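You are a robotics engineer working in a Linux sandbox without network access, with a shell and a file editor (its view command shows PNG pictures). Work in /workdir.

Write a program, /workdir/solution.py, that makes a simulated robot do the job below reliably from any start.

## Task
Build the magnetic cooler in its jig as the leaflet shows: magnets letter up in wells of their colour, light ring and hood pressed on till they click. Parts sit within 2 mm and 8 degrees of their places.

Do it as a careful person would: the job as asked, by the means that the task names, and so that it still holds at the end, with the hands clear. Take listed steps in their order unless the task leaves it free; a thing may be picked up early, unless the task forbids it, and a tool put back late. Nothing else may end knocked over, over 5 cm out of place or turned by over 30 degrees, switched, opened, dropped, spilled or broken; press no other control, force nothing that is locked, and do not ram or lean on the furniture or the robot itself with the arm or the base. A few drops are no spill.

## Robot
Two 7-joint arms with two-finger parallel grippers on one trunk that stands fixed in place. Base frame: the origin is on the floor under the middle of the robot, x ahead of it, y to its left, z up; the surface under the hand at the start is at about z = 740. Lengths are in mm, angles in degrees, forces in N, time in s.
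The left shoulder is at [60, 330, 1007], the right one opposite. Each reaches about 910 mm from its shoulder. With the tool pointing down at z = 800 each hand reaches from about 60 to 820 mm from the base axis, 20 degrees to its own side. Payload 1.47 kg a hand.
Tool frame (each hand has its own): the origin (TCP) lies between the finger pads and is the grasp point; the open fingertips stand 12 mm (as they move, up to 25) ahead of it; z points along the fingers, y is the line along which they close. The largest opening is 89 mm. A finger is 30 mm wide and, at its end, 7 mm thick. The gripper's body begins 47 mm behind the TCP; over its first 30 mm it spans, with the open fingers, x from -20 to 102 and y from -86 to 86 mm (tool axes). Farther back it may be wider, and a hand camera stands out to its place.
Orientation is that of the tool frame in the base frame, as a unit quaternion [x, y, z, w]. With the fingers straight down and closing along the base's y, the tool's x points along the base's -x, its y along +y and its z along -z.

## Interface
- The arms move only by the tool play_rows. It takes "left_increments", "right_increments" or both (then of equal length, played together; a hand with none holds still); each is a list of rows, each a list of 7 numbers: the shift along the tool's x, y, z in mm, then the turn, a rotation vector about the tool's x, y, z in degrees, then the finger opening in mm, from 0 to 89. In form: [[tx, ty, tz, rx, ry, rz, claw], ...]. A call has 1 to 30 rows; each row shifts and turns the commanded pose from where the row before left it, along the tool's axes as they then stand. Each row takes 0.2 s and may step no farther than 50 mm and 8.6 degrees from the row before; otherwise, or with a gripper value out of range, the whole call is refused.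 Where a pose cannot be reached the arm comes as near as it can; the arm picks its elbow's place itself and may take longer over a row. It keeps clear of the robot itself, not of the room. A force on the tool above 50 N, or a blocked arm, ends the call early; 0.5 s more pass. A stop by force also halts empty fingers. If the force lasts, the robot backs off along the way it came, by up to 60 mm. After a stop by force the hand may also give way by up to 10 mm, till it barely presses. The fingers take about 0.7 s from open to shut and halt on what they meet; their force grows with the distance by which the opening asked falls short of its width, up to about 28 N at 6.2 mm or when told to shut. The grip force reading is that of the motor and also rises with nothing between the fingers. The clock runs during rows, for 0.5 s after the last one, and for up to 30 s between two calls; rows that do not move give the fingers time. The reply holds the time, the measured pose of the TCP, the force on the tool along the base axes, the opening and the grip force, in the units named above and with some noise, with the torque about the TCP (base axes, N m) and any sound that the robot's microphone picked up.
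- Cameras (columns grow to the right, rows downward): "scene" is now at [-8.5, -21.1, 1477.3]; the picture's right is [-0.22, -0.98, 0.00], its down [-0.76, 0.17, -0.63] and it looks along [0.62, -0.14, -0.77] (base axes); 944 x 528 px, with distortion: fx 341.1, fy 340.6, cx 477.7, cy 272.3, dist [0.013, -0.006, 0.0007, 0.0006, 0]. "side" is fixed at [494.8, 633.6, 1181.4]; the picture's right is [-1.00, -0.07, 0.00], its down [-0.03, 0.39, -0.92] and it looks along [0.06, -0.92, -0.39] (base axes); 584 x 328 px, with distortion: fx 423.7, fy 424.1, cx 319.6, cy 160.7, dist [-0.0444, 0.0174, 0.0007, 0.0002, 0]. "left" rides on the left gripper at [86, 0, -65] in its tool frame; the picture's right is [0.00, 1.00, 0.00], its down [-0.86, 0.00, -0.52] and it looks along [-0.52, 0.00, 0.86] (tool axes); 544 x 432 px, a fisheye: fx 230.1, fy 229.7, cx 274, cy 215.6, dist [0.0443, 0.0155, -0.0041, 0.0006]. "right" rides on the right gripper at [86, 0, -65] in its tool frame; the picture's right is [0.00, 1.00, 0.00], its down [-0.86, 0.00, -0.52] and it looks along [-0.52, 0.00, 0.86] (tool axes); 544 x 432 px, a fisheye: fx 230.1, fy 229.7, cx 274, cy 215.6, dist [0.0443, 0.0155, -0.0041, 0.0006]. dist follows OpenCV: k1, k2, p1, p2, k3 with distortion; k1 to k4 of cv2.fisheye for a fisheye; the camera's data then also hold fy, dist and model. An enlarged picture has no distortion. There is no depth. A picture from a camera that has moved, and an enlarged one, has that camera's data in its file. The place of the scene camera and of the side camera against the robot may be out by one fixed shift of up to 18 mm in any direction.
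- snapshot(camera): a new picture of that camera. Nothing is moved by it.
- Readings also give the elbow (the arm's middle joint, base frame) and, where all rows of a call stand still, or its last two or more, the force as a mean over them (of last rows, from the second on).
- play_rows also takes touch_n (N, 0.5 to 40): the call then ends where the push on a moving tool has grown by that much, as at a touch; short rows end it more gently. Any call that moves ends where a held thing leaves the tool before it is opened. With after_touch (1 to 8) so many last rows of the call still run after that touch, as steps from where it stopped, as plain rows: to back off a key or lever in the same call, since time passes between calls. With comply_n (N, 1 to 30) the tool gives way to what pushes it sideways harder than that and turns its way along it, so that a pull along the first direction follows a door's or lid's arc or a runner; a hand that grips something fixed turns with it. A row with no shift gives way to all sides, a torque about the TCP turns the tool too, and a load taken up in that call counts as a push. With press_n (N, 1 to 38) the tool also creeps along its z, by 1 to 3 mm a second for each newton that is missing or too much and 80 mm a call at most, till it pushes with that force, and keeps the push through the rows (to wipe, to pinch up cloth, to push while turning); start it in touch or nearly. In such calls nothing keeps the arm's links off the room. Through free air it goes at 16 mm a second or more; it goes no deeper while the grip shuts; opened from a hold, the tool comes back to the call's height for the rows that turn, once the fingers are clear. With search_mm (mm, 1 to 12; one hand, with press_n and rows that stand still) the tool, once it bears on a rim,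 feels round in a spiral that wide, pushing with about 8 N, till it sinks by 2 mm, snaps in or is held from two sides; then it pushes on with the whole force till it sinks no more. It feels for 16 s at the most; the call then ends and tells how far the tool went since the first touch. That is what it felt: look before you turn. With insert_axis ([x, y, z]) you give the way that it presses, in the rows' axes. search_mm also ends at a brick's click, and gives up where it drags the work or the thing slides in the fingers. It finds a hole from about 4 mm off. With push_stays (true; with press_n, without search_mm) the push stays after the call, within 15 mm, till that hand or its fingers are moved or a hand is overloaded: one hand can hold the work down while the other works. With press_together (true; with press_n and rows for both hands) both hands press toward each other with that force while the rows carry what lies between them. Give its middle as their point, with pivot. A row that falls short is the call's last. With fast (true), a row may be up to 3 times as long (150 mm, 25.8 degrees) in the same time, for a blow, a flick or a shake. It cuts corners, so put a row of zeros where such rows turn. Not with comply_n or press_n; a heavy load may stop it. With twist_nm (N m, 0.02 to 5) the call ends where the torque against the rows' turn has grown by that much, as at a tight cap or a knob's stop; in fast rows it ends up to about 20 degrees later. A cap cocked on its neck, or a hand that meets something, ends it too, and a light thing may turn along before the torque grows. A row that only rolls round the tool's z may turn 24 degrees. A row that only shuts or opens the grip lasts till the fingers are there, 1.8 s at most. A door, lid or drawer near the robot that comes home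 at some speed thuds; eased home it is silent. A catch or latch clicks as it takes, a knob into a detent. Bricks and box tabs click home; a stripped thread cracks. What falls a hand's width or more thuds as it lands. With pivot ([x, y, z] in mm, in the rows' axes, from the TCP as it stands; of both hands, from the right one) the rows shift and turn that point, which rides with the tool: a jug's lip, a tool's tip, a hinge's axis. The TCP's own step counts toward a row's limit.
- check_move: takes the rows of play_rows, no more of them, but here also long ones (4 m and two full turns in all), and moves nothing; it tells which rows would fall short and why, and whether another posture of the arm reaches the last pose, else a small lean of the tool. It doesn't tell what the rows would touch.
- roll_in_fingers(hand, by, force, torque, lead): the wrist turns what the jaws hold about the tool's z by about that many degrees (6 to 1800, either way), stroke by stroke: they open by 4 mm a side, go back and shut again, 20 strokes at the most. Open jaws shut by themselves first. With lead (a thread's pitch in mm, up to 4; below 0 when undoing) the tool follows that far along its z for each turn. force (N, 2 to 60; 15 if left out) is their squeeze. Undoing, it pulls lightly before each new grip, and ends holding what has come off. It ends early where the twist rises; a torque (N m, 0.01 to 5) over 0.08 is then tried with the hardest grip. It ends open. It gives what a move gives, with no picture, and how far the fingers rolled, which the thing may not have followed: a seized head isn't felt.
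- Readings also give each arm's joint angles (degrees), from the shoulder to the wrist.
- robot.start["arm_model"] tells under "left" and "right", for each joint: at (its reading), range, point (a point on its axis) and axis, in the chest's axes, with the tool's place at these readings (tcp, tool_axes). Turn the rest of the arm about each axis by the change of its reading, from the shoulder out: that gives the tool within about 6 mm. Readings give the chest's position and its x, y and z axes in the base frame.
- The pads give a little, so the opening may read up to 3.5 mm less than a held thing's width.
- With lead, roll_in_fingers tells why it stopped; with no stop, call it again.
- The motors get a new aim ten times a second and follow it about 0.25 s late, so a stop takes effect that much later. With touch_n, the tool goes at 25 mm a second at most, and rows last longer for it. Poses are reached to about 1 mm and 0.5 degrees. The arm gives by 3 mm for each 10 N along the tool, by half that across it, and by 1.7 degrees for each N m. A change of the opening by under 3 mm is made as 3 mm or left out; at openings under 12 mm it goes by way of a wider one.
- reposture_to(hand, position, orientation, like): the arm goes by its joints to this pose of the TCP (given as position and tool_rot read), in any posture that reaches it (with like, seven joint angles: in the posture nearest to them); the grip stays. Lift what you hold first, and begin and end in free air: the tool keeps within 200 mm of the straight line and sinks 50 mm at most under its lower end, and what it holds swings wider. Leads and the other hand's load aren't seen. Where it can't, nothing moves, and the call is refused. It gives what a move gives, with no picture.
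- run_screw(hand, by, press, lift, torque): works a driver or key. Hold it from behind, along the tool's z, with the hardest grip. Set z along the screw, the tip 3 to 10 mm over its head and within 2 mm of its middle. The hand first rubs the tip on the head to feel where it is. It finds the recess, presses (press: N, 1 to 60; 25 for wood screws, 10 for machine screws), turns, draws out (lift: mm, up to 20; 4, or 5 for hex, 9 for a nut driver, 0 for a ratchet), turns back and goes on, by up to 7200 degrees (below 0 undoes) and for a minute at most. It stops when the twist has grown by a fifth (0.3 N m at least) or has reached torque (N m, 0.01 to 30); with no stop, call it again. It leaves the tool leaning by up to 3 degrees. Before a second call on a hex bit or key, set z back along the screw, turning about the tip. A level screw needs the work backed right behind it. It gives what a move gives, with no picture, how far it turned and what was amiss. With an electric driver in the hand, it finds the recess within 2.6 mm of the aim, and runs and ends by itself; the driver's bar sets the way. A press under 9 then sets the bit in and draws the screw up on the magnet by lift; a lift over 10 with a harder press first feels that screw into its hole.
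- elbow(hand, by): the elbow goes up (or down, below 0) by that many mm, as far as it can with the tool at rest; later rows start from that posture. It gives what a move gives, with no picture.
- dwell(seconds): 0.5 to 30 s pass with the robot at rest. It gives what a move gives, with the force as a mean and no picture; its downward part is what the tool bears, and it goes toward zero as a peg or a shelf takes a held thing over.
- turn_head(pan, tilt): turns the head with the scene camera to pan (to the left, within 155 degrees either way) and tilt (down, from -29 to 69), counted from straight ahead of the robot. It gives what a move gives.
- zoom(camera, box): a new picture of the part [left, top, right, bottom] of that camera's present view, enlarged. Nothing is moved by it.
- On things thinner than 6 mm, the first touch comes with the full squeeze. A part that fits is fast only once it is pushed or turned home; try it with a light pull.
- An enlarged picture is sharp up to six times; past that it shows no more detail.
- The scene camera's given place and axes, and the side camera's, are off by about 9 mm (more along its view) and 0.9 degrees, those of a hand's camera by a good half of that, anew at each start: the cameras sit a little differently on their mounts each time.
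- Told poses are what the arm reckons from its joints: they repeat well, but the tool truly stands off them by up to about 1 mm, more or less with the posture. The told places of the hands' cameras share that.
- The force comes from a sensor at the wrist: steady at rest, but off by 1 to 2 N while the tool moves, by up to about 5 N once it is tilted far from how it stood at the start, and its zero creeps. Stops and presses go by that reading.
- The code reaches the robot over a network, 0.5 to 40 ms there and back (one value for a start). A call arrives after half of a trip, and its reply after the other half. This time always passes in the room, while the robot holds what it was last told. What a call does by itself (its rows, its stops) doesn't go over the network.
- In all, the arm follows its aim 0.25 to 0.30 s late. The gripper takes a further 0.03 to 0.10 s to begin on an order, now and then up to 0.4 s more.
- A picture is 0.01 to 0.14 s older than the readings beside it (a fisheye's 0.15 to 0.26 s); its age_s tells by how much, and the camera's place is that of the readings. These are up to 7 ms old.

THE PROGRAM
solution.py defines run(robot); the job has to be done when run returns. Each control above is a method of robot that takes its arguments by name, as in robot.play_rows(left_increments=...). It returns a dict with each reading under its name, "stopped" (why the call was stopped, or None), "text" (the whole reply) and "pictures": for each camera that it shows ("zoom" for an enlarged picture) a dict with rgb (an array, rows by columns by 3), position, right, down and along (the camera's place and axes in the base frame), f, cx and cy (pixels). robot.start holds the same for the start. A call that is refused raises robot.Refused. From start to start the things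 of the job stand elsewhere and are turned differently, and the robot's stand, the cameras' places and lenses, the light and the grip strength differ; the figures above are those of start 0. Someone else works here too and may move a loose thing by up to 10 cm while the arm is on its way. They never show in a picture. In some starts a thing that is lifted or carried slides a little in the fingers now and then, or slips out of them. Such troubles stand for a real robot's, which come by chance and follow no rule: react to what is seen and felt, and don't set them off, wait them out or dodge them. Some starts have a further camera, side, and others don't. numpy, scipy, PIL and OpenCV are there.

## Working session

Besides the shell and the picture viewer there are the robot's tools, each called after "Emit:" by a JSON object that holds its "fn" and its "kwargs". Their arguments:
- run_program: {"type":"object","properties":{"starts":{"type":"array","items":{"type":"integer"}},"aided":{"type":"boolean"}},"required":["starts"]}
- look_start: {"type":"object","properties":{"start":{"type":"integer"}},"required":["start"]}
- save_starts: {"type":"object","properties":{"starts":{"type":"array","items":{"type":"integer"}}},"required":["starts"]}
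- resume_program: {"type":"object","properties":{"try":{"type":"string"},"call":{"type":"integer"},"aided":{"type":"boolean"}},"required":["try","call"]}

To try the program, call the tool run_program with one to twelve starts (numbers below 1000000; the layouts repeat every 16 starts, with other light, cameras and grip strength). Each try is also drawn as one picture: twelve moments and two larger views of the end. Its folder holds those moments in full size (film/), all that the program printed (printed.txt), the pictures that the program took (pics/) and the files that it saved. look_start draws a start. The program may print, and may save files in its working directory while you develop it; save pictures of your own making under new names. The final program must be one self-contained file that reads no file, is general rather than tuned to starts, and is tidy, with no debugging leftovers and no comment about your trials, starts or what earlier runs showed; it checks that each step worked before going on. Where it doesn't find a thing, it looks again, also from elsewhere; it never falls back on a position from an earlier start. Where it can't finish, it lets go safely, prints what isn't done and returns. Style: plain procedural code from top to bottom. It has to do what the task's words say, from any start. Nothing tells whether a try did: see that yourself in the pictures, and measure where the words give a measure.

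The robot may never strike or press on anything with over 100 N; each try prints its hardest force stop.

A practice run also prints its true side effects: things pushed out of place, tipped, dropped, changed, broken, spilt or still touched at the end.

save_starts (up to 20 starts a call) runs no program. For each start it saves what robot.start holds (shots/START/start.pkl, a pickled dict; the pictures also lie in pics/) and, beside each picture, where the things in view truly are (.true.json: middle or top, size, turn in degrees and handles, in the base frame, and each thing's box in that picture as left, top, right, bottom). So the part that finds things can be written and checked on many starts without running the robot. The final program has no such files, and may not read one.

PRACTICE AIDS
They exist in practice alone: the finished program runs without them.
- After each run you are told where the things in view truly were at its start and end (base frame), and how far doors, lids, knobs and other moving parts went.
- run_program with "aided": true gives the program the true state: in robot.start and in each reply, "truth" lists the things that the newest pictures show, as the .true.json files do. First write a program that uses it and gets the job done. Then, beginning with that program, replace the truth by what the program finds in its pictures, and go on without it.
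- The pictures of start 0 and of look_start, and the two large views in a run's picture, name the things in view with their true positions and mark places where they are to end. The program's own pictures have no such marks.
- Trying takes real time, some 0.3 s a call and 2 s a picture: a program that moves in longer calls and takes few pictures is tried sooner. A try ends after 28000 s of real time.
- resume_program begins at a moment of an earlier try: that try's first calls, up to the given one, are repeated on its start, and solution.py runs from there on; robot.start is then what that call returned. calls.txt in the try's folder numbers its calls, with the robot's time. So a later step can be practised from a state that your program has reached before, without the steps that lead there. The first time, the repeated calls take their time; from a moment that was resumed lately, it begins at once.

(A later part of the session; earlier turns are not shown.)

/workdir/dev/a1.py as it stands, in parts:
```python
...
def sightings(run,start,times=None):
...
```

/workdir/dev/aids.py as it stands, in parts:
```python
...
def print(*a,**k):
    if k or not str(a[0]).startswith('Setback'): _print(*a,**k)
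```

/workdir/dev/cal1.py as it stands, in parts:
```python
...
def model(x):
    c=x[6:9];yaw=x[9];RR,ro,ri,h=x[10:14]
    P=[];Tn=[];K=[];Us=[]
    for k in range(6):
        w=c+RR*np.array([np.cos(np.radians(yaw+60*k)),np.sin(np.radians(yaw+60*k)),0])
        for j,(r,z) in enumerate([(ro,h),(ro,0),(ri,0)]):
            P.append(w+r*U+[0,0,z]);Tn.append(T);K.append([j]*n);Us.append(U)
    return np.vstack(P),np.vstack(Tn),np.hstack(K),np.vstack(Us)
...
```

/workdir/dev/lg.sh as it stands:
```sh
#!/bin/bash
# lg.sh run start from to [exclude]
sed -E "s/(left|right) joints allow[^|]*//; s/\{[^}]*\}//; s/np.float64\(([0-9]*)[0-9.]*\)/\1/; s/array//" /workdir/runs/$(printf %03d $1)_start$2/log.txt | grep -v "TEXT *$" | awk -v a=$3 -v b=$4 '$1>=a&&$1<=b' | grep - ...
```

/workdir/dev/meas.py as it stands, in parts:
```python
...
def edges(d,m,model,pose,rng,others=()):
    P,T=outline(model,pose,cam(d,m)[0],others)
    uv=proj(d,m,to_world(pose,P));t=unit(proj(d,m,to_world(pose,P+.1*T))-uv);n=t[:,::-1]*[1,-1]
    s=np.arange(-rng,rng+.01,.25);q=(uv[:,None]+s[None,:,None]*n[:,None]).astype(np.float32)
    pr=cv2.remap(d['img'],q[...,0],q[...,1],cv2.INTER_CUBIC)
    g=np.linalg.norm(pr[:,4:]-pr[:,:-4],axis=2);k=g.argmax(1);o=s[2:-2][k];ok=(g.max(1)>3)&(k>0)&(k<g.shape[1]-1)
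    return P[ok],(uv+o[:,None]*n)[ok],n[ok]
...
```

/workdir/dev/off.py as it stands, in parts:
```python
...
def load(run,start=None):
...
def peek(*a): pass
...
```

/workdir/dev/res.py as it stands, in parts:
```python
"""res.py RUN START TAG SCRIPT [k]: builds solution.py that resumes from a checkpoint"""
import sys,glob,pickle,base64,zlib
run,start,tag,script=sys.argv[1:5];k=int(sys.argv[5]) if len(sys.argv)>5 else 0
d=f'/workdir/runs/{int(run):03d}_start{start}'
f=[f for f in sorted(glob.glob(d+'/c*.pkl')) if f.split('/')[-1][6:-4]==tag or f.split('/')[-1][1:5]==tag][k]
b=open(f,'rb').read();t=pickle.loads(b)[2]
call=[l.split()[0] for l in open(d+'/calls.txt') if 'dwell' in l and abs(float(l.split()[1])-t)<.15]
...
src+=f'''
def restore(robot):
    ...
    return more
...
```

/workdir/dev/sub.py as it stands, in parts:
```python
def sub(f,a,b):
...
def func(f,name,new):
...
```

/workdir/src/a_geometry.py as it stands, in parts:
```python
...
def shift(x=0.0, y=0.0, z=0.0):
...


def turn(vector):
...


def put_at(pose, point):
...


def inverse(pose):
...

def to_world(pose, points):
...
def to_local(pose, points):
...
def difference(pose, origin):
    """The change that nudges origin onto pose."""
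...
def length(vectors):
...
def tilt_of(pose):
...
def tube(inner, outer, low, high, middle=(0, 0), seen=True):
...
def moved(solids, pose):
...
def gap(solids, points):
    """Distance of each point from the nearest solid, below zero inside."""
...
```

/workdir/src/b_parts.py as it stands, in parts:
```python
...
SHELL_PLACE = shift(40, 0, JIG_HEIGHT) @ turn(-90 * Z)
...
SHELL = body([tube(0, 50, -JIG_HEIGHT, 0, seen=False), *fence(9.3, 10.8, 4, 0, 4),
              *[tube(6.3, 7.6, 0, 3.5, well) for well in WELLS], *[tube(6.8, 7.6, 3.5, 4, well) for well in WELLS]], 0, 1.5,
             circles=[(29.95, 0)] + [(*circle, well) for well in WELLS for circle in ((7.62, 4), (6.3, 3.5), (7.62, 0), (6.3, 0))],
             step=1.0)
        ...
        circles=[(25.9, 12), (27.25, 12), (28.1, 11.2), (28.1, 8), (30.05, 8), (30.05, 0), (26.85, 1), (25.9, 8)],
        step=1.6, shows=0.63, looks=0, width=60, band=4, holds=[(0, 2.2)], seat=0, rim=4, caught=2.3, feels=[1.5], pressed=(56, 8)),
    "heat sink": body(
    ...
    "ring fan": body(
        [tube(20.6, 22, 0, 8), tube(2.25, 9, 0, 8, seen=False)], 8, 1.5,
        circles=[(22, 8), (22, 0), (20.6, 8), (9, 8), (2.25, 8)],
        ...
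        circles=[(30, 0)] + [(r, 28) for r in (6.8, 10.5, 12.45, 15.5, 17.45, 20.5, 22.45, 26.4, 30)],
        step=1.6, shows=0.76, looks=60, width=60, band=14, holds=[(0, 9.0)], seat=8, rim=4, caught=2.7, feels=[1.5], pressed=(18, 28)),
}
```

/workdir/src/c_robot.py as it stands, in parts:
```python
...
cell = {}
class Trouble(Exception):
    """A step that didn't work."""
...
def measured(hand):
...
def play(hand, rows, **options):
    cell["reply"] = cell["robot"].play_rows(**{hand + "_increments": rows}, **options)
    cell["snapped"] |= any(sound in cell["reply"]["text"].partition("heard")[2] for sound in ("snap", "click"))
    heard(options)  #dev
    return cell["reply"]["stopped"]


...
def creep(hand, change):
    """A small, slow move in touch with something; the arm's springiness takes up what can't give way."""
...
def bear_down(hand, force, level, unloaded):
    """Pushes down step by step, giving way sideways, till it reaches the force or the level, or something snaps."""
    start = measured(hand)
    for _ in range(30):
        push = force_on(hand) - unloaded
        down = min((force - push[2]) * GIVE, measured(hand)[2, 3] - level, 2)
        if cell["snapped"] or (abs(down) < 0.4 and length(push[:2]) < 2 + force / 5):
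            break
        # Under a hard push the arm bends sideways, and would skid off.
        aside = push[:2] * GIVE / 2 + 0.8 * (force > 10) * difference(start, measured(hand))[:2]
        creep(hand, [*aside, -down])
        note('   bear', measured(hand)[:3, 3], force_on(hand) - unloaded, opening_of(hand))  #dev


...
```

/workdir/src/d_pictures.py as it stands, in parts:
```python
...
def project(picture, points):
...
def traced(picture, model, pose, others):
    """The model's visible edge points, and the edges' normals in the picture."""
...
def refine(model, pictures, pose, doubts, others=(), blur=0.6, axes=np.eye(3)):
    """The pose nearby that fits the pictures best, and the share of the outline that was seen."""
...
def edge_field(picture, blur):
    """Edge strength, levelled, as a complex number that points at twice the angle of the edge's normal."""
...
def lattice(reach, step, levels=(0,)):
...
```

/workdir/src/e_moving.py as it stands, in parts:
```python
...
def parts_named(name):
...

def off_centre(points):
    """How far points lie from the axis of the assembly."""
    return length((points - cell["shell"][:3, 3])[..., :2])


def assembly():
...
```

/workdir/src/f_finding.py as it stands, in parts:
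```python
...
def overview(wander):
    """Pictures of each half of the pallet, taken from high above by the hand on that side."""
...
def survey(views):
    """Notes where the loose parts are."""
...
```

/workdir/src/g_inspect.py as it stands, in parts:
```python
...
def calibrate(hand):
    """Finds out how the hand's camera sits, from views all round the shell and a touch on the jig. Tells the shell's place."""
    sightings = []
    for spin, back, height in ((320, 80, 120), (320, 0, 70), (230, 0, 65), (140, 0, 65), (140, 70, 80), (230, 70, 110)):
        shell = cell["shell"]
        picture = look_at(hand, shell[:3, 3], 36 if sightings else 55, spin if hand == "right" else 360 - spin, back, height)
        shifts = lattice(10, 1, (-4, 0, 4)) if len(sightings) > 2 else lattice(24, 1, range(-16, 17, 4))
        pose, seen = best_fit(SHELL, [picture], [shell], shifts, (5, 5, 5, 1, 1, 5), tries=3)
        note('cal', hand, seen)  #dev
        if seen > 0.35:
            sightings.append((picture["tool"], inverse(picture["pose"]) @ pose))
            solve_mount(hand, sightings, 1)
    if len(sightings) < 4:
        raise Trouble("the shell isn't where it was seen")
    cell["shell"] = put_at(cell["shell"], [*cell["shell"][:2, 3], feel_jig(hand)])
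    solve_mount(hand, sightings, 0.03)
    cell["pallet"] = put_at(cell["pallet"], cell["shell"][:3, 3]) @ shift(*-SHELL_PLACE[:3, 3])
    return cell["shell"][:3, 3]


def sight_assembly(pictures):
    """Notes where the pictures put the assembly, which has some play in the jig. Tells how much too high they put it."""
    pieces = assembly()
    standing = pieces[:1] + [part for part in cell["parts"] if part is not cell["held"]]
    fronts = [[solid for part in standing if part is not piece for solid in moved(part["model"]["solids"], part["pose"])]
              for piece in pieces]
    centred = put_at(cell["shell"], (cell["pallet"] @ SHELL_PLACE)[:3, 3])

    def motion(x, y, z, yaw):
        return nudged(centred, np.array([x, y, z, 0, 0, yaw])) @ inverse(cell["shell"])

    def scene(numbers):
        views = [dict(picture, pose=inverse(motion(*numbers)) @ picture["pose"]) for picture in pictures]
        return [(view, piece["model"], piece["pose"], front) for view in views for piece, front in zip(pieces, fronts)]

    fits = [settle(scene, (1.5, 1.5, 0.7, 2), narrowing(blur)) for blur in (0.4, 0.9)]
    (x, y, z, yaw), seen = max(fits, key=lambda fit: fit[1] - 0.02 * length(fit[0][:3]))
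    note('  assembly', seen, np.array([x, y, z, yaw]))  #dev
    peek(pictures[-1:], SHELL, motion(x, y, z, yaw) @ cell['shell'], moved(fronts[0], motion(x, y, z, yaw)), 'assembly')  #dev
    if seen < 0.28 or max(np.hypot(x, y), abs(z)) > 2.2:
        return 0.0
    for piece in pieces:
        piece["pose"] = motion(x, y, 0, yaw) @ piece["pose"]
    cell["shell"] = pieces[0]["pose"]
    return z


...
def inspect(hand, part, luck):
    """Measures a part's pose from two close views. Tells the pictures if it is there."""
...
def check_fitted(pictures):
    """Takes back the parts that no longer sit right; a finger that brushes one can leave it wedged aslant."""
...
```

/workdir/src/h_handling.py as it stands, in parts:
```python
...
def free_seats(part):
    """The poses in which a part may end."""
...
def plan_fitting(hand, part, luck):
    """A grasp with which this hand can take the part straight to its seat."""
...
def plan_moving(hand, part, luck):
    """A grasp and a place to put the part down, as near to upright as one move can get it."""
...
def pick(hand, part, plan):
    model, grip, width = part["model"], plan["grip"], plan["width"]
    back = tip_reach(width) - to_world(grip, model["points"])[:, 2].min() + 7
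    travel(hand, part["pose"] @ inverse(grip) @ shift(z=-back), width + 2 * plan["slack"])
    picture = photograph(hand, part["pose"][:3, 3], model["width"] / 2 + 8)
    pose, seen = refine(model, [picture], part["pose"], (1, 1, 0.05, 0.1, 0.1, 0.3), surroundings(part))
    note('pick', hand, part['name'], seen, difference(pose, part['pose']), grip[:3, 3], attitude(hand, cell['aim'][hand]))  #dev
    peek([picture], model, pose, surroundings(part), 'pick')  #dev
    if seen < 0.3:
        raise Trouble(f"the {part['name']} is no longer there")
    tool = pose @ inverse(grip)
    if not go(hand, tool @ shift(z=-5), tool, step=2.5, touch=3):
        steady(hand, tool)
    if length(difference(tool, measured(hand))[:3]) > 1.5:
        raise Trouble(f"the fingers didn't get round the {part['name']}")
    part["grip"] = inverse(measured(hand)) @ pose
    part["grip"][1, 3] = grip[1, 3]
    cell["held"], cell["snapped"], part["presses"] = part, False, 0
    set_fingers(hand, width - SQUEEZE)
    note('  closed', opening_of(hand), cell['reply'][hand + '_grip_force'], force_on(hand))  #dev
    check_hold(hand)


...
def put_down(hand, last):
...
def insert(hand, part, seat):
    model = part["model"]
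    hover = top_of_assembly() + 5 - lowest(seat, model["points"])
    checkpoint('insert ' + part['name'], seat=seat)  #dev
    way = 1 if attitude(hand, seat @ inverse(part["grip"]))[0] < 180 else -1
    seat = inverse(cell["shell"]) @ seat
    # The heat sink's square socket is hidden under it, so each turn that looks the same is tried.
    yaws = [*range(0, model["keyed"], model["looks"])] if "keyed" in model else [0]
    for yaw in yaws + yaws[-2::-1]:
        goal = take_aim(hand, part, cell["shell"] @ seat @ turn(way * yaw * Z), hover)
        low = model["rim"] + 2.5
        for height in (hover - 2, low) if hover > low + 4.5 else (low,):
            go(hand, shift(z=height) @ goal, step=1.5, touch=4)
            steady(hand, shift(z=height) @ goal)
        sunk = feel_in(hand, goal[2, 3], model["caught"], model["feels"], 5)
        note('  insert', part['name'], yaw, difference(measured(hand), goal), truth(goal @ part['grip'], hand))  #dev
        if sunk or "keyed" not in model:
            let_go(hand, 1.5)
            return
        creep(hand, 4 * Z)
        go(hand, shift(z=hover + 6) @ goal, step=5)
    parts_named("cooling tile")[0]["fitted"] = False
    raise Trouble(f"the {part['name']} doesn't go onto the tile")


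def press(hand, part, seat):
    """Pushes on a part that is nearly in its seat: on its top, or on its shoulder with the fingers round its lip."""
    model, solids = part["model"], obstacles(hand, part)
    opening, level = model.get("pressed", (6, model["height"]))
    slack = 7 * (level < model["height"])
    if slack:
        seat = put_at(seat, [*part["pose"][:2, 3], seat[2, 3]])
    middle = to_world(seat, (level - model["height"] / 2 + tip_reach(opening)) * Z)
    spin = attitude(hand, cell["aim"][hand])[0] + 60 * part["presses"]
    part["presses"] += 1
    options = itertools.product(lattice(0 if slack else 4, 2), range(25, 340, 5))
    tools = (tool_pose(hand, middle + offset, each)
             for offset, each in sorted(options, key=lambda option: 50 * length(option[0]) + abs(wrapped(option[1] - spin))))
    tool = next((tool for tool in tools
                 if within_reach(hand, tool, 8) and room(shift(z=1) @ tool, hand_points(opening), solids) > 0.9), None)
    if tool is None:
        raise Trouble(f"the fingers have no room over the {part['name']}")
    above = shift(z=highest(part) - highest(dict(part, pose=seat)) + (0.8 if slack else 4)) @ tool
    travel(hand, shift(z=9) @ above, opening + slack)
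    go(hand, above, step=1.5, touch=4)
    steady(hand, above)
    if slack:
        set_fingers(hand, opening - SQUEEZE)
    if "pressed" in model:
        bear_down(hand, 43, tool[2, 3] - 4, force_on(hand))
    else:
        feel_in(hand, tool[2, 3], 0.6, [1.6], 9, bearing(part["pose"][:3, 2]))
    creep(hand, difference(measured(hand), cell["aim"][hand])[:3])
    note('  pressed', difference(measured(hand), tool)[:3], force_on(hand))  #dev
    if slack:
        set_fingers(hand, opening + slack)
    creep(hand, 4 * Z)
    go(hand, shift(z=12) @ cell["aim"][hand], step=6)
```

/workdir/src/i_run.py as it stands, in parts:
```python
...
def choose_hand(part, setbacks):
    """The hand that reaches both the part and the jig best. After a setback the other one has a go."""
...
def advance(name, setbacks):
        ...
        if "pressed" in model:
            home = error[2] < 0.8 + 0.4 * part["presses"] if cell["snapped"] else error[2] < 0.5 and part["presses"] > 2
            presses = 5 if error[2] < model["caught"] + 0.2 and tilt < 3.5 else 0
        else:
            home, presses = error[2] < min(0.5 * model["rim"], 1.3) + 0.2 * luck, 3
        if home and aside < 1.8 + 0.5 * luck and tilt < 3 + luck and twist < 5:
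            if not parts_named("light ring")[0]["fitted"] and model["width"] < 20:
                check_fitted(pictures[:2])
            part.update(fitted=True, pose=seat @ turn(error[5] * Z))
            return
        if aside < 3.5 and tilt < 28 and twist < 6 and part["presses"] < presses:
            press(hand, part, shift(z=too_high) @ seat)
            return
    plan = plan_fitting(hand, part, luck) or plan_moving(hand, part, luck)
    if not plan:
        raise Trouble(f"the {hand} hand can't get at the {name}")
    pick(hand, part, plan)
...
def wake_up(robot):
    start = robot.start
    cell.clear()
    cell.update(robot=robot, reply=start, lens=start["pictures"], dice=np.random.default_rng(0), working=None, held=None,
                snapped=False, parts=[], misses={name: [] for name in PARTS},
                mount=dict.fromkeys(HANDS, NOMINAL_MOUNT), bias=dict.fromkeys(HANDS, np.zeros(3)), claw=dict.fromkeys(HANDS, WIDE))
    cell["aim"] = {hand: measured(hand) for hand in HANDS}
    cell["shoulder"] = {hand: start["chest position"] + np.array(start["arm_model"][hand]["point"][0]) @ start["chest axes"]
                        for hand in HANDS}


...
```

View /tmp/a.png

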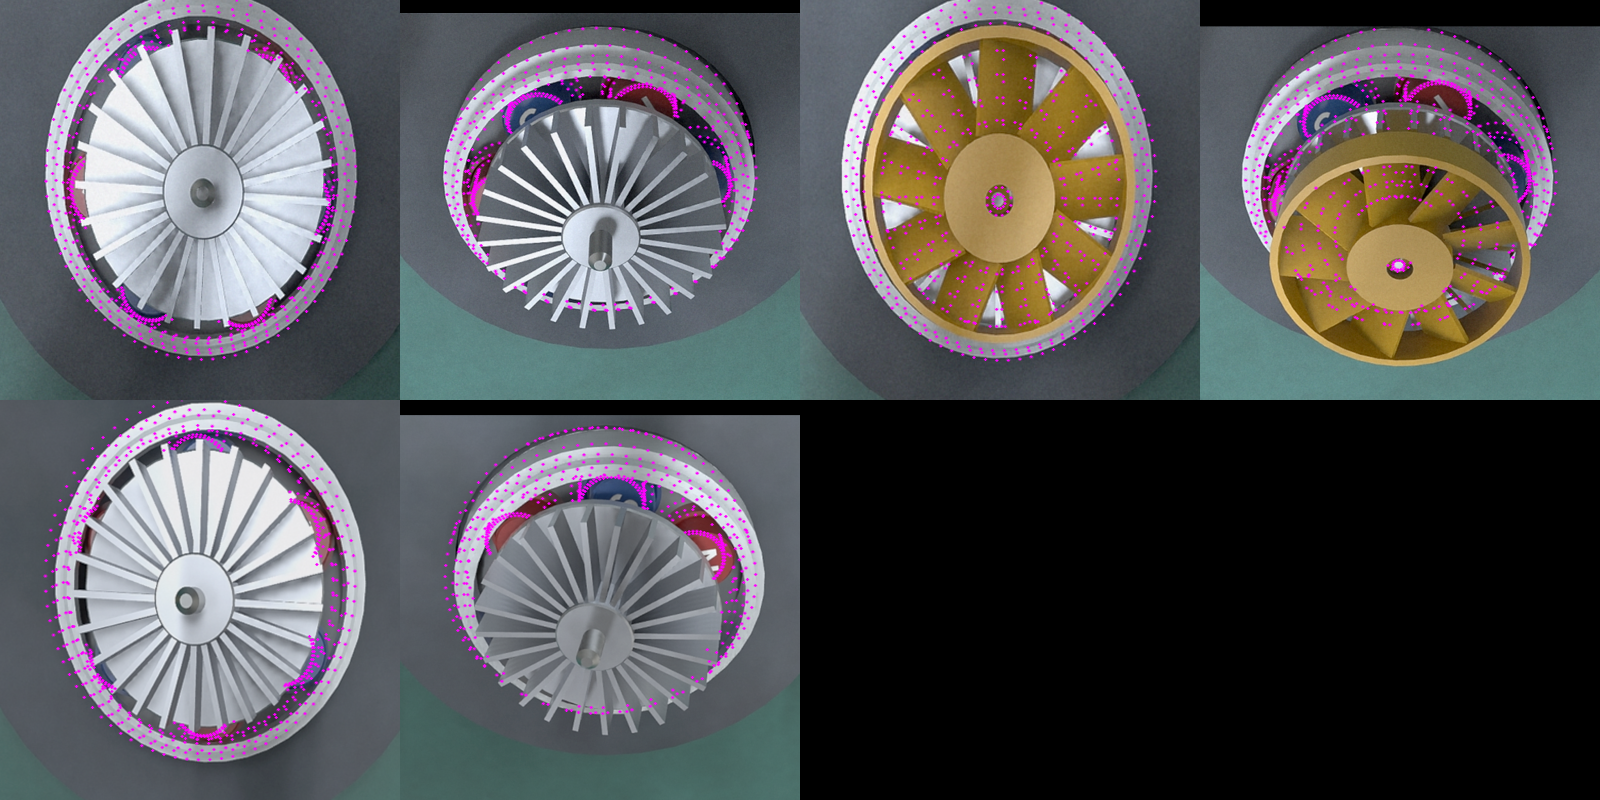

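```bash
cd /workdir/dev && cat > /tmp/e.py <<'F'
from sub import *
func('g_inspect.py','sight_assembly','''
def sight_assembly(pictures):
    """Notes where the pictures put the assembly, which has some play in the jig. Tells how much too high they put it."""
    pieces = [(piece["model"], inverse(cell["shell"]) @ piece["pose"]) for piece in assembly()]
    whole = dict(SHELL, solids=[solid for model, pose in pieces for solid in moved(model["solids"], pose)],
                 points=np.concatenate([to_world(pose, model["points"]) for model, pose in pieces]),
                 tangents=np.concatenate([model["tangents"] @ pose[:3, :3].T for model, pose in pieces]))
    loose = [solid for part in cell["parts"] if not part["fitted"] and part is not cell["held"]
             for solid in moved(part["model"]["solids"], part["pose"])]
    centred = put_at(cell["shell"], middle_of_jig())
    fits = [refine(whole, pictures, pose, (1.5, 1.5, 0.5, 0.001, 0.001, 2), loose, 0.4)
            for pose in promising(whole, pictures, [centred], lattice(2.5, 0.5, (-0.8, 0, 0.8)), loose, 3)]
    pose, seen = max(fits, key=lambda fit: fit[1])
    change = difference(pose, centred)
    note('  assembly', seen, change[[0, 1, 2, 5]])  #dev
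    peek(pictures[-1:], whole, pose, loose, 'assembly')  #dev
    if seen < 0.28 or length(change[:2]) > 2.8 or abs(change[2]) > 2:
        return 0.0
    motion = shift(z=-change[2]) @ pose @ inverse(cell["shell"])
    for piece in assembly():
        piece["pose"] = motion @ piece["pose"]
    cell["shell"] = motion @ cell["shell"]
    return change[2]
''')
func('d_pictures.py','best_fit','''
def promising(model, pictures, guesses, shifts, others, count):
    """Tries every guess with every shift, and tells the poses whose outlines run along the most edges."""
    fields = [edge_field(picture, 0.45 * model["step"] * picture["f"] / to_local(picture["pose"], guesses[0][:3, 3])[2])
              for picture in pictures]
    ranked = []
    for pose in guesses:
        scores = np.zeros(len(shifts))
        for picture, field in zip(pictures, fields):
            points, normals = traced(picture, model, shift(z=shifts[:, 2].max()) @ pose, others)
            some = np.linspace(0, len(points) - 1, min(len(points), 100 if len(guesses) > 1 else 400)).astype(int)
            pixels = np.rint(project(picture, to_world(pose, points[some]) + shifts[:, None])).astype(int)
            found = field[pixels[..., 1].clip(0, field.shape[0] - 1), pixels[..., 0].clip(0, field.shape[1] - 1)]
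            scores += (found @ ((normals[some] @ [1, -1j]) ** 2).astype(np.complex64)).real / (len(some) + 10)
        for _ in range(count if len(guesses) < count else 1):
            best = scores.argmax()
            ranked.append((scores[best], shift(*shifts[best]) @ pose))
            scores[length(shifts - shifts[best]) < 1.6 * model["step"]] = -1
    return [pose for _, pose in sorted(ranked, key=lambda entry: -entry[0])[:count]]


def best_fit(model, pictures, guesses, shifts, doubts, others=(), tries=4):
    """The best of the promising poses once they are refined. Poses inside other things count for less."""
    fits = [refine(model, pictures, pose, doubts, others, 0.6 * model["step"])
            for pose in promising(model, pictures, guesses, shifts, others, tries)]
    sunk = [max(-gap(others, to_world(pose, model["points"])).min() - 2, 0) for pose, _ in fits]
    return max(((pose, seen - 0.08 * depth) for (pose, seen), depth in zip(fits, sunk)), key=lambda fit: fit[1])
''')
sub('e_moving.py','def off_centre(points):','''def middle_of_jig():
    return (cell["pallet"] @ SHELL_PLACE)[:3, 3]


def off_centre(points):''')
sub('b_parts.py','tube(2.25, 9, 0, 8, seen=False)]','tube(2.25, 9, 0, 8, seen=False), tube(9, 20.6, 1, 7, seen=False)]')
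sub('i_run.py','''part.update(fitted=True, pose=seat @ turn(error[5] * Z))''','''play_in_seat = np.clip(error[:2], -1.2, 1.2) * (model["seat"] >= 10)
            part.update(fitted=True, pose=shift(*play_in_seat) @ seat @ turn(error[5] * Z))''')
F
PYTHONPATH=. python3 /tmp/e.py; cat > a2.py <<'F'
__name__='x'
exec(open('a1.py').read())
got=[]
def note(*a): got.append(a)
for s in sys.argv[1:]:
    L,_=load(27,s)
    t0=[float(l.split()[0]) for l in L if 'AT SEAT heat sink' in l][0]-30
    E=[(float(l.split()[0]),np.array(re.search(r'\[(.*?)\]',l)[1].split(),float)) for l in L if 'AT SEAT heat sink' in l]
    for t,part,pics,l in sightings(27,s,lambda t:t0<t<t0+330):
        for p in parts_named('heat sink')+parts_named('ring fan'):
            if p['fitted']: p['pose']=shift(*np.clip(E[-1][1][:2],-1.2,1.2))@p['pose']
        a=time.time();sight_assembly(pics)
        print(s,int(t),part['name'].split()[1],'H' if cell['held'] else ' ',l.split('assembly')[1],'-> %.2f'%got[-1][1],got[-1][2])
F
(OMP_NUM_THREADS=1 python3 a2.py 20 22 23 > /tmp/o1.txt 2>&1 & OMP_NUM_THREADS=1 python3 a2.py 25 31 > /tmp/o2.txt 2>&1; wait); cat /tmp/o1.txt /tmp/o2.txt | sed 's/  */ /g; s/\[ /[/g'
```

```text
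20 1041 sink H 0.42 [-0.85 -0.32 -0.12 0.29] -> 0.49 [-0.52 -0.59 -0.27 0.57]
20 1060 sink 0.4 [-0.39 -0.29 1.09 -0.39] -> 0.54 [-0.15 -0.36 0.35 -0.52]
20 1086 fan H 0.38 [-0.8 -0.95 0.49 -0.74] -> 0.53 [-0.3 -0.92 0.05 0.08]
20 1114 fan 0.27 [-1.85 -0.79 2.88 0.64] -> 0.49 [-0.08 -0.79 0.21 0.86]
20 1138 hood H 0.35 [-2.17 -0.65 1.65 0.79] -> 0.51 [-0.47 -1.19 0.2 0.76]
20 1167 hood 0.25 [-1.31 -1.12 1.32 -2.07] -> 0.48 [-0.27 -1.57 -0.03 -2.78]
20 1204 hood 0.21 [-0.61 -0.65 -0.27 -1.96] -> 0.49 [0.48 -1.13 0.31 1.68]
20 1224 hood 0.27 [-0.75 -0.41 1.23 1.75] -> 0.40 [0.87 -0.57 -0.76 -0.55]
20 1250 hood 0.24 [-1.67 -0.24 2.2 0.3 ] -> 0.55 [0.59 -1.04 0.08 1.79]
20 1273 hood 0.15 [-0.74 -1.07 0.22 6.74] -> 0.53 [0.69 -0.64 0.02 -3.92]
22 959 sink H 0.46 [0.6 0.72 0.52 0.13] -> 0.48 [0.88 0.74 0.06 0.1 ]
22 981 sink 0.35 [-0.06 0.36 1.61 0.16] -> 0.50 [1. 0.38 0.18 0. ]
22 1003 fan H 0.33 [-2.12 0.32 2.94 -0.54] -> 0.42 [0.58 0.33 0.13 -0.08]
22 1028 fan 0.28 [-2.61 0.43 3.62 -0.24] -> 0.53 [0.66 0.47 0.42 -0.27]
22 1053 hood H 0.33 [-2.72 0.65 3.02 -0.91] -> 0.50 [-0.21 0.93 0.33 -0.8 ]
22 1083 hood 0.11 [-0.57 0.02 0.63 -1.09] -> 0.56 [-1.12 0.52 0.59 3.37]
22 1117 hood 0.26 [-2.5 -0.33 3.78 0.45] -> 0.55 [-0.14 0.45 0.74 2.72]
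23 1012 sink H 0.42 [-1.32 0.15 1.23 0.21] -> 0.48 [0.52 -0.12 0.21 -0.16]
23 1032 sink 0.16 [-1.16 0.11 0.2 -4.28] -> 0.46 [0.57 -0.11 0.24 0.06]
23 1064 sink 0.21 [-4.14 -0.22 0.29 -1.25] -> 0.45 [0.57 0.03 0.39 -0.11]
23 1091 sink 0.32 [-4.09 0.03 2.08 -0.23] -> 0.48 [0.59 -0.35 0.1 -0.09]
23 1121 sink 0.13 [-1.11 -0.34 0.37 4.29] -> 0.47 [0.59 -0.39 0.5 0.1 ]
23 1142 sink H 0.24 [-4.17 -0.41 2.09 0.94] -> 0.47 [0.78 -0.31 0.18 -0.11]
23 1171 sink 0.19 [-3.64 0.11 0.56 0.12] -> 0.48 [0.71 -0.13 -0.01 -0.11]
23 1191 fan H 0.14 [-0.56 -0.47 1.35 0.61] -> 0.39 [0.61 -0.23 -0.05 0.23]
23 1216 fan 0.11 [-1.26 0.14 -1. 0.12] -> 0.50 [0.49 -0.05 -0.12 -0.08]
23 1242 hood H 0.11 [-0.49 -0.31 -0.21 0.89] -> 0.39 [0.51 -0.32 -0. -0.18]
23 1266 hood 0.09 [0.05 0.28 1.54 0.96] -> 0.57 [-1.87 -0.95 0.34 -0.46]
23 1300 hood 0.11 [-2.09 -0.04 -0.78 0.86] -> 0.53 [-1.28 -0.75 0.91 0.2 ]
25 1105 sink 0.45 [1.87 0.58 1.99 0.02] -> 0.50 [1.09 0.53 -0.2 0.16]
25 1129 fan H 0.15 [0.46 -0.05 1.24 -0.29] -> 0.43 [1.39 0.38 0.85 0.01]
25 1156 fan 0.14 [0.42 0.13 0.67 -1.5 ] -> 0.52 [1.03 0.27 -0.72 -0.03]
25 1227 hood H 0.24 [2.75 1.18 3.52 -0.15] -> 0.55 [1.34 0.29 -0.2 0.55]
25 1252 hood 0.2 [2.51 0.13 1.92 2.13] -> 0.54 [1.63 0.14 0.39 0.87]
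25 1292 hood 0.21 [1.82 0.09 0.48 -4.39] -> 0.45 [1.21 -0.22 1.38 0.43]
31 1058 sink H 0.46 [0.59 0.51 0.17 -0.08] -> 0.50 [0.96 0.45 0.1 0.05]
31 1080 sink 0.37 [-0.15 0.24 0.5 0.02] -> 0.54 [0.91 0.35 0.34 -0.03]
31 1106 fan H 0.46 [-1.96 -0.26 -0.7 -0.04] -> 0.41 [0.48 -0.03 -1.23 0.02]
31 1133 fan 0.04 [-0.24 0.48 1.28 0.43] -> 0.37 [0.37 0.92 1.92 0.24]
31 1159 hood H 0.06 [-0.19 -0.08 -0.89 -2.56] -> 0.42 [-1.73 0.3 0.79 0.64]
31 1189 hood 0.08 [-1.41 0.52 -0.88 0.62] -> 0.59 [-2.73 0.55 1.46 -4.18]
31 1228 hood 0.09 [-1.39 -0.99 -0.67 -0.89] -> 0.56 [-2.03 0.74 1.2 1.16]
31 1243 hood 0.07 [-0.34 0.54 -0.91 0.99] -> 0.48 [-1.99 0.51 1.17 -1.23]
31 1269 hood 0.08 [-1.11 -0.93 -0.96 2.59] -> 0.51 [-1.74 0.66 1.78 2.03]
31 1292 hood 0.08 [-0.55 -1.58 -1.6 1.38] -> 0.54 [-2.07 0.67 1.36 0.29]
31 1314 hood 0.06 [-0.15 -0.98 0.32 1.54] -> 0.55 [-1.81 0.49 1.18 0.68]
31 1334 hood H 0.03 [-2.13 0.3 -1.16 -1.67] -> 0.20 [2.47 1.88 2.82 1.6 ]
31 1364 hood 0.05 [0.34 -0.54 0.37 3.87] -> 0.33 [-1.66 0.22 0.41 -0.86]
```

```bash
cd /workdir/dev && for s in 20 31; do bash lg.sh 27 $s 1160 1750 "steady\|free \|mount \| cal \|assembly\|bear " | sed -E 's/(AT SEAT|inspect) (right |left )?grille hood/\1 \2/; s/ Y-?[0-9.]+//' | cut -c1-150 | head -44; echo; done; grep -h -A1 "AT SEAT grille\|AT SEAT light" ../runs/027_start*/log.txt | grep "AT SEAT" | sed 's/\[ */[/' | awk '{printf "%s %s %s; ", $5,$8,$NF}'
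```

```text
1167.1 inspect right  [0.08 0.81 0.8 ] [675.3 -30.41 787.84] 0.0 T[676.0, -30.0, 788.0] T0 [773.0, 802.0]
1167.1 AT SEAT  [1.12 0.84 1.64 0.03 0.04 -0.21] False
1192.6 TEXT heard: snap
1196.5 pressed [0.46 0.81 0.79] [1.7 0.7 2.1]
1204.2 inspect right  [0.11 0.81 0.8 ] [675.68 -30.16 786.85] 0.0 T[676.0, -30.0, 786.0] T0 [772.0, 801.0]
1204.2 AT SEAT  [1.51 1.08 0.65 0.03 0.04 -0.23] True
1217.5 pressed [0.36 -0.09 4.49] [1.2 0. -0.6]
1224.6 inspect right  [0.02 0.79 0.79] [675.83 -30.3 786.6 ] 0.0 T[676.0, -30.0, 786.0] T0 [772.0, 801.0]
1224.6 AT SEAT  [1.66 0.94 0.39 0.03 0.04 -0.24] True
1243.7 pressed [-0.34 0.21 5.39] [1.1 0. -0.6]
1250.7 inspect right  [0.15 0.8 0.79] [675.71 -29.94 787.09] 0.0 T[676.0, -30.0, 786.0] T0 [772.0, 801.0]
1250.7 AT SEAT  [1.54 1.31 0.89 0.03 0.04 -0.22] True
1264.3 pressed [-0.04 -0.09 4.79] [0.8 -0.2 -0.4]
1273.3 inspect right  [0.23 0.82 0.8 ] [675.85 -29.75 787.05] 0.0 T[676.0, -30.0, 786.0] T0 [772.0, 801.0]
1273.3 AT SEAT  [1.68 1.49 0.85 0.03 0.04 -0.21] True

1182.2 feel_in [2.43 2.23] True 2.23 [-1.2 -0.6 5.3] 59.7
1182.2 insert grille hood 0 [0.89 0.44 2.23 0.19 0.02 -0.23] T[574.0, -130.0, 786.0] T0 [775.0, 796.0]
1189.8 inspect right  [0.18 0.8 0.8 ] [575.13 -128.92 787.84] 0.0 T[574.0, -130.0, 788.0] T0 [773.0, 802.0]
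1189.8 AT SEAT  [1.61 0.6 2.12 -0.03 0.04 -0.19] False
1217.3 TEXT heard: snap
1221.3 pressed [1.28 1.14 0.83] [2. 0.6 1.9]
1228.4 inspect right  [0.09 0.8 0.8 ] [575.91 -128.65 786.66] 0.0 T[575.0, -129.0, 786.0] T0 [772.0, 801.0]
1228.4 AT SEAT  [2.38 0.87 0.94 -0.03 0.04 -0.19] True
1236.4 pressed [-0.22 0.14 5.23] [0.5 0.7 -0.4]
1243.5 inspect right  [0.11 0.8 0.8 ] [576.02 -128.7 786.65] 0.0 T[575.0, -129.0, 786.0] T0 [772.0, 801.0]
1243.5 AT SEAT  [2.5 0.81 0.93 -0.03 0.04 -0.19] True
1262.6 pressed [0.48 0.34 4.93] [0.5 0.5 -0.5]
1269.7 inspect right  [0.01 0.81 0.81] [575.69 -128.53 786.61] 0.0 T[575.0, -129.0, 786.0] T0 [772.0, 801.0]
1269.7 AT SEAT  [2.17 0.98 0.89 -0.03 0.04 -0.16] True
1284.1 pressed [-0.12 0.14 5.03] [0.5 0.2 -0.1]
1292.5 inspect right  [0.14 0.8 0.79] [576.04 -128.61 786.63] 0.0 T[575.0, -129.0, 786.0] T0 [772.0, 801.0]
1292.5 AT SEAT  [2.51 0.9 0.92 -0.03 0.04 -0.21] True
1307.3 pressed [-0.42 0.14 5.23] [0.8 0.1 -0.3]
1314.6 inspect right  [0.16 0.81 0.8 ] [575.74 -128.71 786.61] 0.0 T[575.0, -129.0, 786.0] T0 [772.0, 801.0]
1314.6 AT SEAT  [2.22 0.8 0.89 -0.03 0.04 -0.16] True
1318.7 pick right grille hood 0.78 [-0.05 -0.18 -0.08 0.07 -0.1 -0.03] [0. -0. 15.93] (188, ([0.01, 0.02, -0. ]))
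1327.9 closed 59.2 16.4 [0.3 0.2 -0.2]
1334.5 held 0.75 [0.27 -0.6 -0.15 0.29 -0.44 0.18] 59.2
1357.0 feel_in [1.37 1.37] True 1.37 [0.3 -0.2 4.5] 59.2
1357.0 insert grille hood 0 [1.13 0.52 1.37 0.11 -0.11 0.11] T[574.0, -130.0, 786.0] T0 [772.0, 801.0]
1364.8 inspect right  [0.13 0.81 0.8 ] [574.64 -129.71 786.31] 0.0 T[574.0, -130.0, 786.0] T0 [772.0, 801.0]
1364.8 AT SEAT  [1.11 -0.19 0.59 -0.03 0.04 0.07] False
1406.3 pressed [1.38 0.54 0.83] [0.7 0.3 2.8]
1407.7 TEXT stopped in row 5 (right hand): the held thing left the tool; the commanded pose is now the measured one
1414.5 inspect right  [0.12 0.79 0.79] [576.21 -129.5 786.52] 0.0 T[576.0, -130.0, 786.0] T0 [772.0, 801.0]
1414.5 AT SEAT  [2.68 0.02 0.8 -0.03 0.04 0.1 ] False
1454.6 pressed [0.08 -0.06 0.93] [1.8 -0.2 3.9]
1455.8 TEXT stopped in row 5 (right hand): the held thing left the tool; the commanded pose is now the measured one
1461.6 inspect right  [0.13 0.81 0.81] [575.99 -128.39 786.64] 0.0 T[575.0, -129.0, 786.0] T0 [776.0, 796.0]
1461.6 AT SEAT  [2.47 1.12 0.92 -0.03 0.04 0.46] False
1508.9 TEXT stopped in row 17 (right hand): the held thing left the tool; the commanded pose is now the measured one
1508.9 pressed [1.38 0.34 1.13] [0.5 1. 1.9]
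1524.8 inspect left  [0.09 0.79 0.79] [576.6 -128.66 786.7 ] 0.0 T[576.0, -129.0, 786.0] T0 [772.0, 801.0]
1524.8 AT SEAT  [3.08 0.86 0.98 -0.03 0.04 -0.1 ] False
1573.8 TEXT stopped in row 3 (left hand): the arm was blocked; the commanded pose is now the measured one
1573.8 TROUBLE the left arm was stopped (stopped in row 3 (left hand): the arm was blocked; the commanded pose is now the measured one)
1575.8 TEXT stopped in row 3 (left hand): the held thing left the tool; the commanded pose is now the measured one
1589.0 inspect right  [0.13 0.81 0.81] [576.83 -129.48 786.66] 0.0 T[576.0, -130.0, 786.0] T0 [776.0, 796.0]
1589.0 AT SEAT  [3.3 0.03 0.94 -0.03 0.04 0.09] False

ring -0.06 False; ring -0.59 True; hood 1.64 False; hood 0.65 True; hood 0.39 True; hood 0.89 True; hood 0.85 True; ring 0.59 False; ring -0.6 True; hood 2.05 False; hood 0.83 True; ring 0.38 False; ring -0.33 True; hood 2.01 False; hood 0.88 True; ring 0.71 False; ring -1.2 True; hood 2.26 False; hood 1.04 True; ring 0.73 False; ring -0.46 True; hood 1.75 False; hood 0.32 True; ring 0.5 False; ring -1.28 True; hood 2. False; hood 0.83 True; ring 0.66 False; ring -1.09 True; hood 1.83 False; hood 0.99 True; ring 0.62 False; ring -0.25 True; hood 2.12 False; hood 0.94 True; hood 0.93 True; hood 0.89 True; hood 0.92 True; hood 0.89 True; hood 0.59 False; hood 0.8 False; hood 0.92 False; hood 0.98 False; hood 0.94 False; hood 0.88 False; hood 1.45 False; 
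```

```bash
cd /workdir/dev && cat > /tmp/e.py <<'F'
from sub import *
sub('c_robot.py','''    cell["snapped"] |= any(''','''    cell["clicks"] += any(''')
sub('c_robot.py','''    start = measured(hand)
    for _ in range(30):''','''    start, clicks = measured(hand), cell["clicks"]
    for _ in range(30):''')
sub('c_robot.py','if cell["snapped"] or (abs','if cell["clicks"] > clicks or (abs')
sub('c_robot.py','or something snaps.','or something clicks.')
sub('h_handling.py','cell["held"], cell["snapped"], part["presses"] = part, False, 0','cell["held"], cell["clicks"], part["presses"] = part, 0, 0')
sub('h_handling.py','''    if slack:
        seat = put_at(seat,''','''    if "pressed" in model:
        seat = put_at(seat,''')
sub('i_run.py','snapped=False,','clicks=0,')
sub('/workdir/dev/res.py','snapped=False','clicks=0')
sub('b_parts.py','seat=0, rim=4, caught=2.3,','seat=-0.5, rim=4.5, caught=2.9,')
sub('b_parts.py','seat=8, rim=4, caught=2.7,','seat=8.7, rim=4, caught=2.7,')
func('i_run.py','advance','''
def finish_in_seat(hand, part, pictures, luck):
    """Ticks off a part that sits right, and presses on one that nearly does. Tells whether it did either."""
    model, too_high = part["model"], sight_assembly(pictures)
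    seat = min(free_seats(part), key=lambda seat: length(difference(part["pose"], seat) * [9, 9, 9, 1, 1, 1]))
    error = difference(part["pose"], shift(z=too_high) @ seat)
    aside, high, tilt, twist = length(error[:2]), error[2], tilt_of(part["pose"]), abs(error[5]) * (model["looks"] == 90)
    note('AT SEAT', part['name'], error, cell['clicks'])  #dev
    if "pressed" in model:
        near = aside < 4 and high < model["caught"] + 0.3 and tilt < 3.5 and part["presses"] < 6
        home = near and (high < 0.6 + 0.4 * part["presses"] if cell["clicks"] else high < 0.5 and part["presses"] > 2)
    else:
        near = aside < 3.5 and tilt < 28 and twist < 6 and part["presses"] < 3
        home = aside < 1.8 + 0.2 * luck and high < min(model["rim"] / 2, 1.3) + 0.2 * luck and tilt < 3 + luck and twist < 5
    if home:
        if not parts_named("light ring")[0]["fitted"] and model["width"] < 20:
            check_fitted(pictures)
        play_in_seat = np.clip(error[:2], -1.2, 1.2) * (model["seat"] >= 10)
        part.update(fitted=True, pose=shift(*play_in_seat) @ seat @ turn(error[5] * Z))
    elif near:
        press(hand, part, shift(z=too_high) @ seat)
    return home or near


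def advance(name, setbacks):
    """Looks closely at a loose part of that name, and does the next thing that it needs."""
    part = min((part for part in parts_named(name) if not part["fitted"]), key=lambda part: off_centre(part["pose"][:3, 3]))
    hand, luck = choose_hand(part, setbacks), min(setbacks, 2)
    pictures = inspect(hand, part, luck)
    if not pictures:
        cell["misses"][name].append(part["pose"][:3, 3])
        survey(overview(35 * luck))
        raise Trouble(f"the {name} wasn't where it was last seen")
    if off_centre(part["pose"][:3, 3]) < 27 and finish_in_seat(hand, part, pictures[:2], luck):
        return
    plan = plan_fitting(hand, part, luck) or plan_moving(hand, part, luck)
    if not plan:
        raise Trouble(f"the {hand} hand can't get at the {name}")
    pick(hand, part, plan)
    if "seat" in plan:
        insert(hand, part, plan["seat"])
    else:
        put_down(hand, plan["last"])
''')
sub('h_handling.py','''    for yaw in yaws + yaws[-2::-1]:
''','''    attempts = [(yaw, []) for yaw in yaws if "keyed" in model] + [(yaw, model["feels"]) for yaw in yaws[::-1]]
    for yaw, reaches in attempts:
''')
sub('h_handling.py','model["caught"], model["feels"], 5)','model["caught"], reaches, 5)')
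sub('h_handling.py','''        if sunk or "keyed" not in model:
''','''        if sunk and "pressed" in model:
            creep(hand, 0.7 * (middle_of_jig() - cell["shell"][:3, 3]))
        if sunk or "keyed" not in model:
''')
F
PYTHONPATH=. python3 /tmp/e.py; X="steady\|free \|mount \| cal \|assembly\|bear \|fitted\|colour\|found"; bash lg.sh 27 29 735 800 "$X"; echo; bash lg.sh 27 23 300 660 "$X\|marked\|closed\|pressed" | cut -c1-160; echo; bash lg.sh 27 22 558 590 "$X"; echo; bash lg.sh 27 25 1160 1230 "$X"; grep -h "blocked" ../runs/027_start29/log.txt | cut -c1-400
```

```text
 737.6 inspect right heat sink [26.55 -0.04 0.23 0.7 ] [411.51 -278.77 756.37] 26.55 T[412.0, -278.0, 757.0] T27 Y-118.0 [734.0, 780.0]
 768.4 pick right heat sink 0.77 [-0.06 -0.19 -0.03 0.01 0.02 0. ] [-0. -0. 16.04] (171, ([0.15, -26.55, 0. ]))
 770.3 TEXT stopped in row 4 (right hand): the arm was blocked (arm near the robot's body); the commanded pose is now the measured one
 770.3 TROUBLE the right arm didn't get to its goal (stopped in row 4 (right hand): the arm was blocked (arm near the robot's body); the commanded pose is now the measured one)
 779.0 inspect right heat sink [26.52 0.69] [411.51 -278.86 756.29] 26.52 T[412.0, -278.0, 757.0] T27 Y-118.0 [734.0, 780.0]
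 784.1 pick right heat sink 0.76 [-0.33 -0.03 -0.01 -0.02 0.01 0.06] [-0. -0. 16.04] (171, ([0.19, -26.5 , 0. ]))
 791.9 closed 43.2 27.4 [-0.1 -0.9 0.1]
 799.5 held 0.72 [0.24 -0.5 -0.06 -0.11 0.35 0.15] 43.2

 305.6 inspect left blue magnet [0.18 0.85 0.85] [483.56 -116.24 756.19] 0.0 T[483.0, -117.0, 757.0] T0 Y6.0 [752.0, 762.0]
 308.1 pick left blue magnet 0.74 [-0.14 0.1 0.02 0.01 -0.01 -0. ] [12.5 0. 24.92] (75, ([0.03, 0.01, -0. ]))
 324.2 held 0.56 [-0.33 -0.09 -0.09 0.04 0.08 -0. ] 12.0
 340.2 feel_in [-0.14 -0.14] True -0.14 [-1.7 1.4 5.4] 12.0
 340.2 insert blue magnet 0 [0.41 0.21 -0.14 -0.12 -0.1 0.32] T[525.0, 39.0, 769.0] T0 Y67.0 [764.0, 774.0]
 347.6 inspect left blue magnet [0.4 0.61 0.61 0.62 0.62] [524.09 39.28 767.95] 0.0 T[524.0, 39.0, 769.0] T0 Y67.0 [764.0, 774.0]
 347.6 AT SEAT blue magnet [-0.06 -0.32 -0.3 0.05 -0.03 -0.61] False
 373.8 inspect left blue magnet [0.34 0.77 0.78] [652.14 208.5 744.53] 0.0 T[653.0, 208.0, 745.0] T0 Y-144.0 [740.0, 750.0]
 377.8 pick left blue magnet 0.64 [-0.04 0.01 0. -0.02 0.03 -0. ] [-12.5 0. 24.92] (191, ([-0.02, 0.02, 0. ]))
 390.5 held 0.52 [-0.62 -0.21 0.11 0.14 -0.48 -0. ] 12.0
 402.8 feel_in [3.48 3.48] False 3.48 [-1.1 1.1 4.7] 12.0
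 402.8 insert blue magnet 0 [0.26 0.24 3.48 0.11 -0.06 0.1 ] T[509.0, 10.0, 772.0] T1 Y-173.0 [767.0, 777.0]
 409.9 inspect left blue magnet [0.17 0.59 0.59 0.59 0.58] [508.85 10.55 768.09] 0.0 T[509.0, 10.0, 769.0] T0 Y-171.0 [764.0, 774.0]
 409.9 AT SEAT blue magnet [0.38 -0.19 -0.05 0.05 -0.03 -0.69] False
 437.9 inspect left blue magnet [0.28 0.79 0.78] [341.59 217.15 756.57] 0.0 T[342.0, 217.0, 757.0] T0 Y17.0 [752.0, 762.0]
 440.5 pick left blue magnet 0.77 [0.05 0.31 -0. -0.01 0.02 0. ] [-12.5 0. 24.92] (186, ([0.03, -0. , 0. ]))
 456.7 held 0.54 [-1.88 -0.22 -0.21 0.24 -1. 0.02] 11.5
 471.2 feel_in [2.95 2.85] False 2.85 [-0.7 0.6 4.5] 11.5
 471.2 insert blue magnet 0 [0.09 -0.21 2.85 -0.1 0.29 0.01] T[543.0, 9.0, 773.0] T1 Y4.0 [768.0, 778.0]
 478.3 inspect left blue magnet [28.94 0.57 0.63 0.64] [541.57 11.75 770.31] 28.94 T[541.0, 11.0, 771.0] T29 Y4.0 [762.0, 779.0]
 478.3 AT SEAT blue magnet [-0.15 0.1 2.05 -19.06 -21.77 -3.56] False
 478.3 TROUBLE the left hand can't get at the blue magnet
 518.3 inspect left blue magnet [28.88 0.64 0.65 0.65] [541.29 11.48 770.34] 28.88 T[541.0, 11.0, 771.0] T29 Y4.0 [762.0, 779.0]
 518.3 AT SEAT blue magnet [-0.12 0.06 2.27 -19.34 -21.44 -2.35] False
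 518.3 TROUBLE the left hand can't get at the blue magnet
 563.9 inspect right blue magnet [27.92 0.54 0.49 0.55] [541.47 11.54 770.61] 27.92 T[541.0, 11.0, 771.0] T29 Y4.0 [762.0, 779.0]
 563.9 AT SEAT blue magnet [-0.05 0.07 1.82 -20.55 -18.9 7.16] False
 612.1 feel_in [1.6 1.6 2.1 1.5 -0.4 -0.5] True -0.6 [-1.1 -1.1 7.9] 6.1
 626.7 inspect left blue magnet [3.13 0.39 0.54 0.55 0.57] [542.39 12.19 767.71] 0.0 T[542.0, 12.0, 769.0] T0 Y-4.0 [764.0, 774.0]
 626.7 AT SEAT blue magnet [0.03 -0.34 0.18 0.05 -0.03 -3.06] False
 651.5 inspect left copper block [0.17 0.67 0.66] [425.04 203.63 757.2 ] 0.0 T[425.0, 203.0, 758.0] T0 Y-13.0 [752.0, 763.0]
 653.6 pick left copper block 0.62 [-0.75 0.03 0.02 0.02 0.03 -0.02] [0. 0. 26.95] (186, ([-0.02, -0.02, 0. ]))

 562.2 inspect left cooling tile [0.4 0.52 0.92 0.91] [555.16 100.88 762.2 ] 0.0 T[555.0, 100.0, 762.0] T0 Y-90.0 [760.0, 764.0]
 565.0 pick left cooling tile 0.93 [0.53 0.15 0.01 0. 0.03 0.02] [-0. 0. 23.68] (204, ([0.02, 0.02, -0. ]))
 572.2 closed 8.1 0.0 [1.1 -2.1 3.4]
 572.2 TROUBLE the cooling tile isn't in the fingers
 580.2 inspect left cooling tile [0.13 0.63 0.92 0.91] [556.46 102.11 762.03] 0.0 T[556.0, 101.0, 762.0] T0 Y-90.0 [760.0, 764.0]
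 582.6 pick left cooling tile 0.86 [-0.19 0.09 0.03 0.05 -0. -0.02] [-0. 0. 23.68] (114, ([-0.02, -0. , 0. ]))
 589.8 closed 14.9 19.7 [0.3 -1.6 0.1]

1168.5 inspect right grille hood [0.07 0.88 0.88] [709.45 -169.08 765.77] 0.0 T[710.0, -169.0, 766.0] T0 Y66.0 [752.0, 780.0]
1171.2 pick right grille hood 0.78 [0.45 -0.33 0.24 -0.15 -0.04 -0.02] [-0. 0. 15.93] (270, ([0.02, 0. , -0. ]))
1180.5 closed 59.6 27.7 [0.2 0.2 2. ]
1188.2 held 0.21 [1.71 -0.08 0.09 0.29 4.59 1.36] 59.6
1188.2 TROUBLE the grille hood has slid in the fingers
1212.0 inspect left grille hood [0.05 0.86 0.86] [574.15 -68.2 765.69] 0.0 T[575.0, -68.0, 766.0] T0 Y33.0 [752.0, 780.0]
1215.4 pick left grille hood 0.78 [0.17 0.03 0.1 0.05 0.05 -0.01] [-0. 0. 15.93] (187, ([0., -0., 0.]))
1220.5 closed 60.1 27.2 [-0.5 0.2 0.4]
1227.5 held 0.74 [-0.13 -0.11 0.03 0.05 0.1 0.03] 60.1
 770.3    TEXT {'touch_n': 3} stopped in row 4 (right hand): the arm was blocked (arm near the robot's body); the commanded pose is now the measured one
 770.3 TROUBLE the right arm didn't get to its goal (stopped in row 4 (right hand): the arm was blocked (arm near the robot's body); the commanded pose is now the measured one)
```

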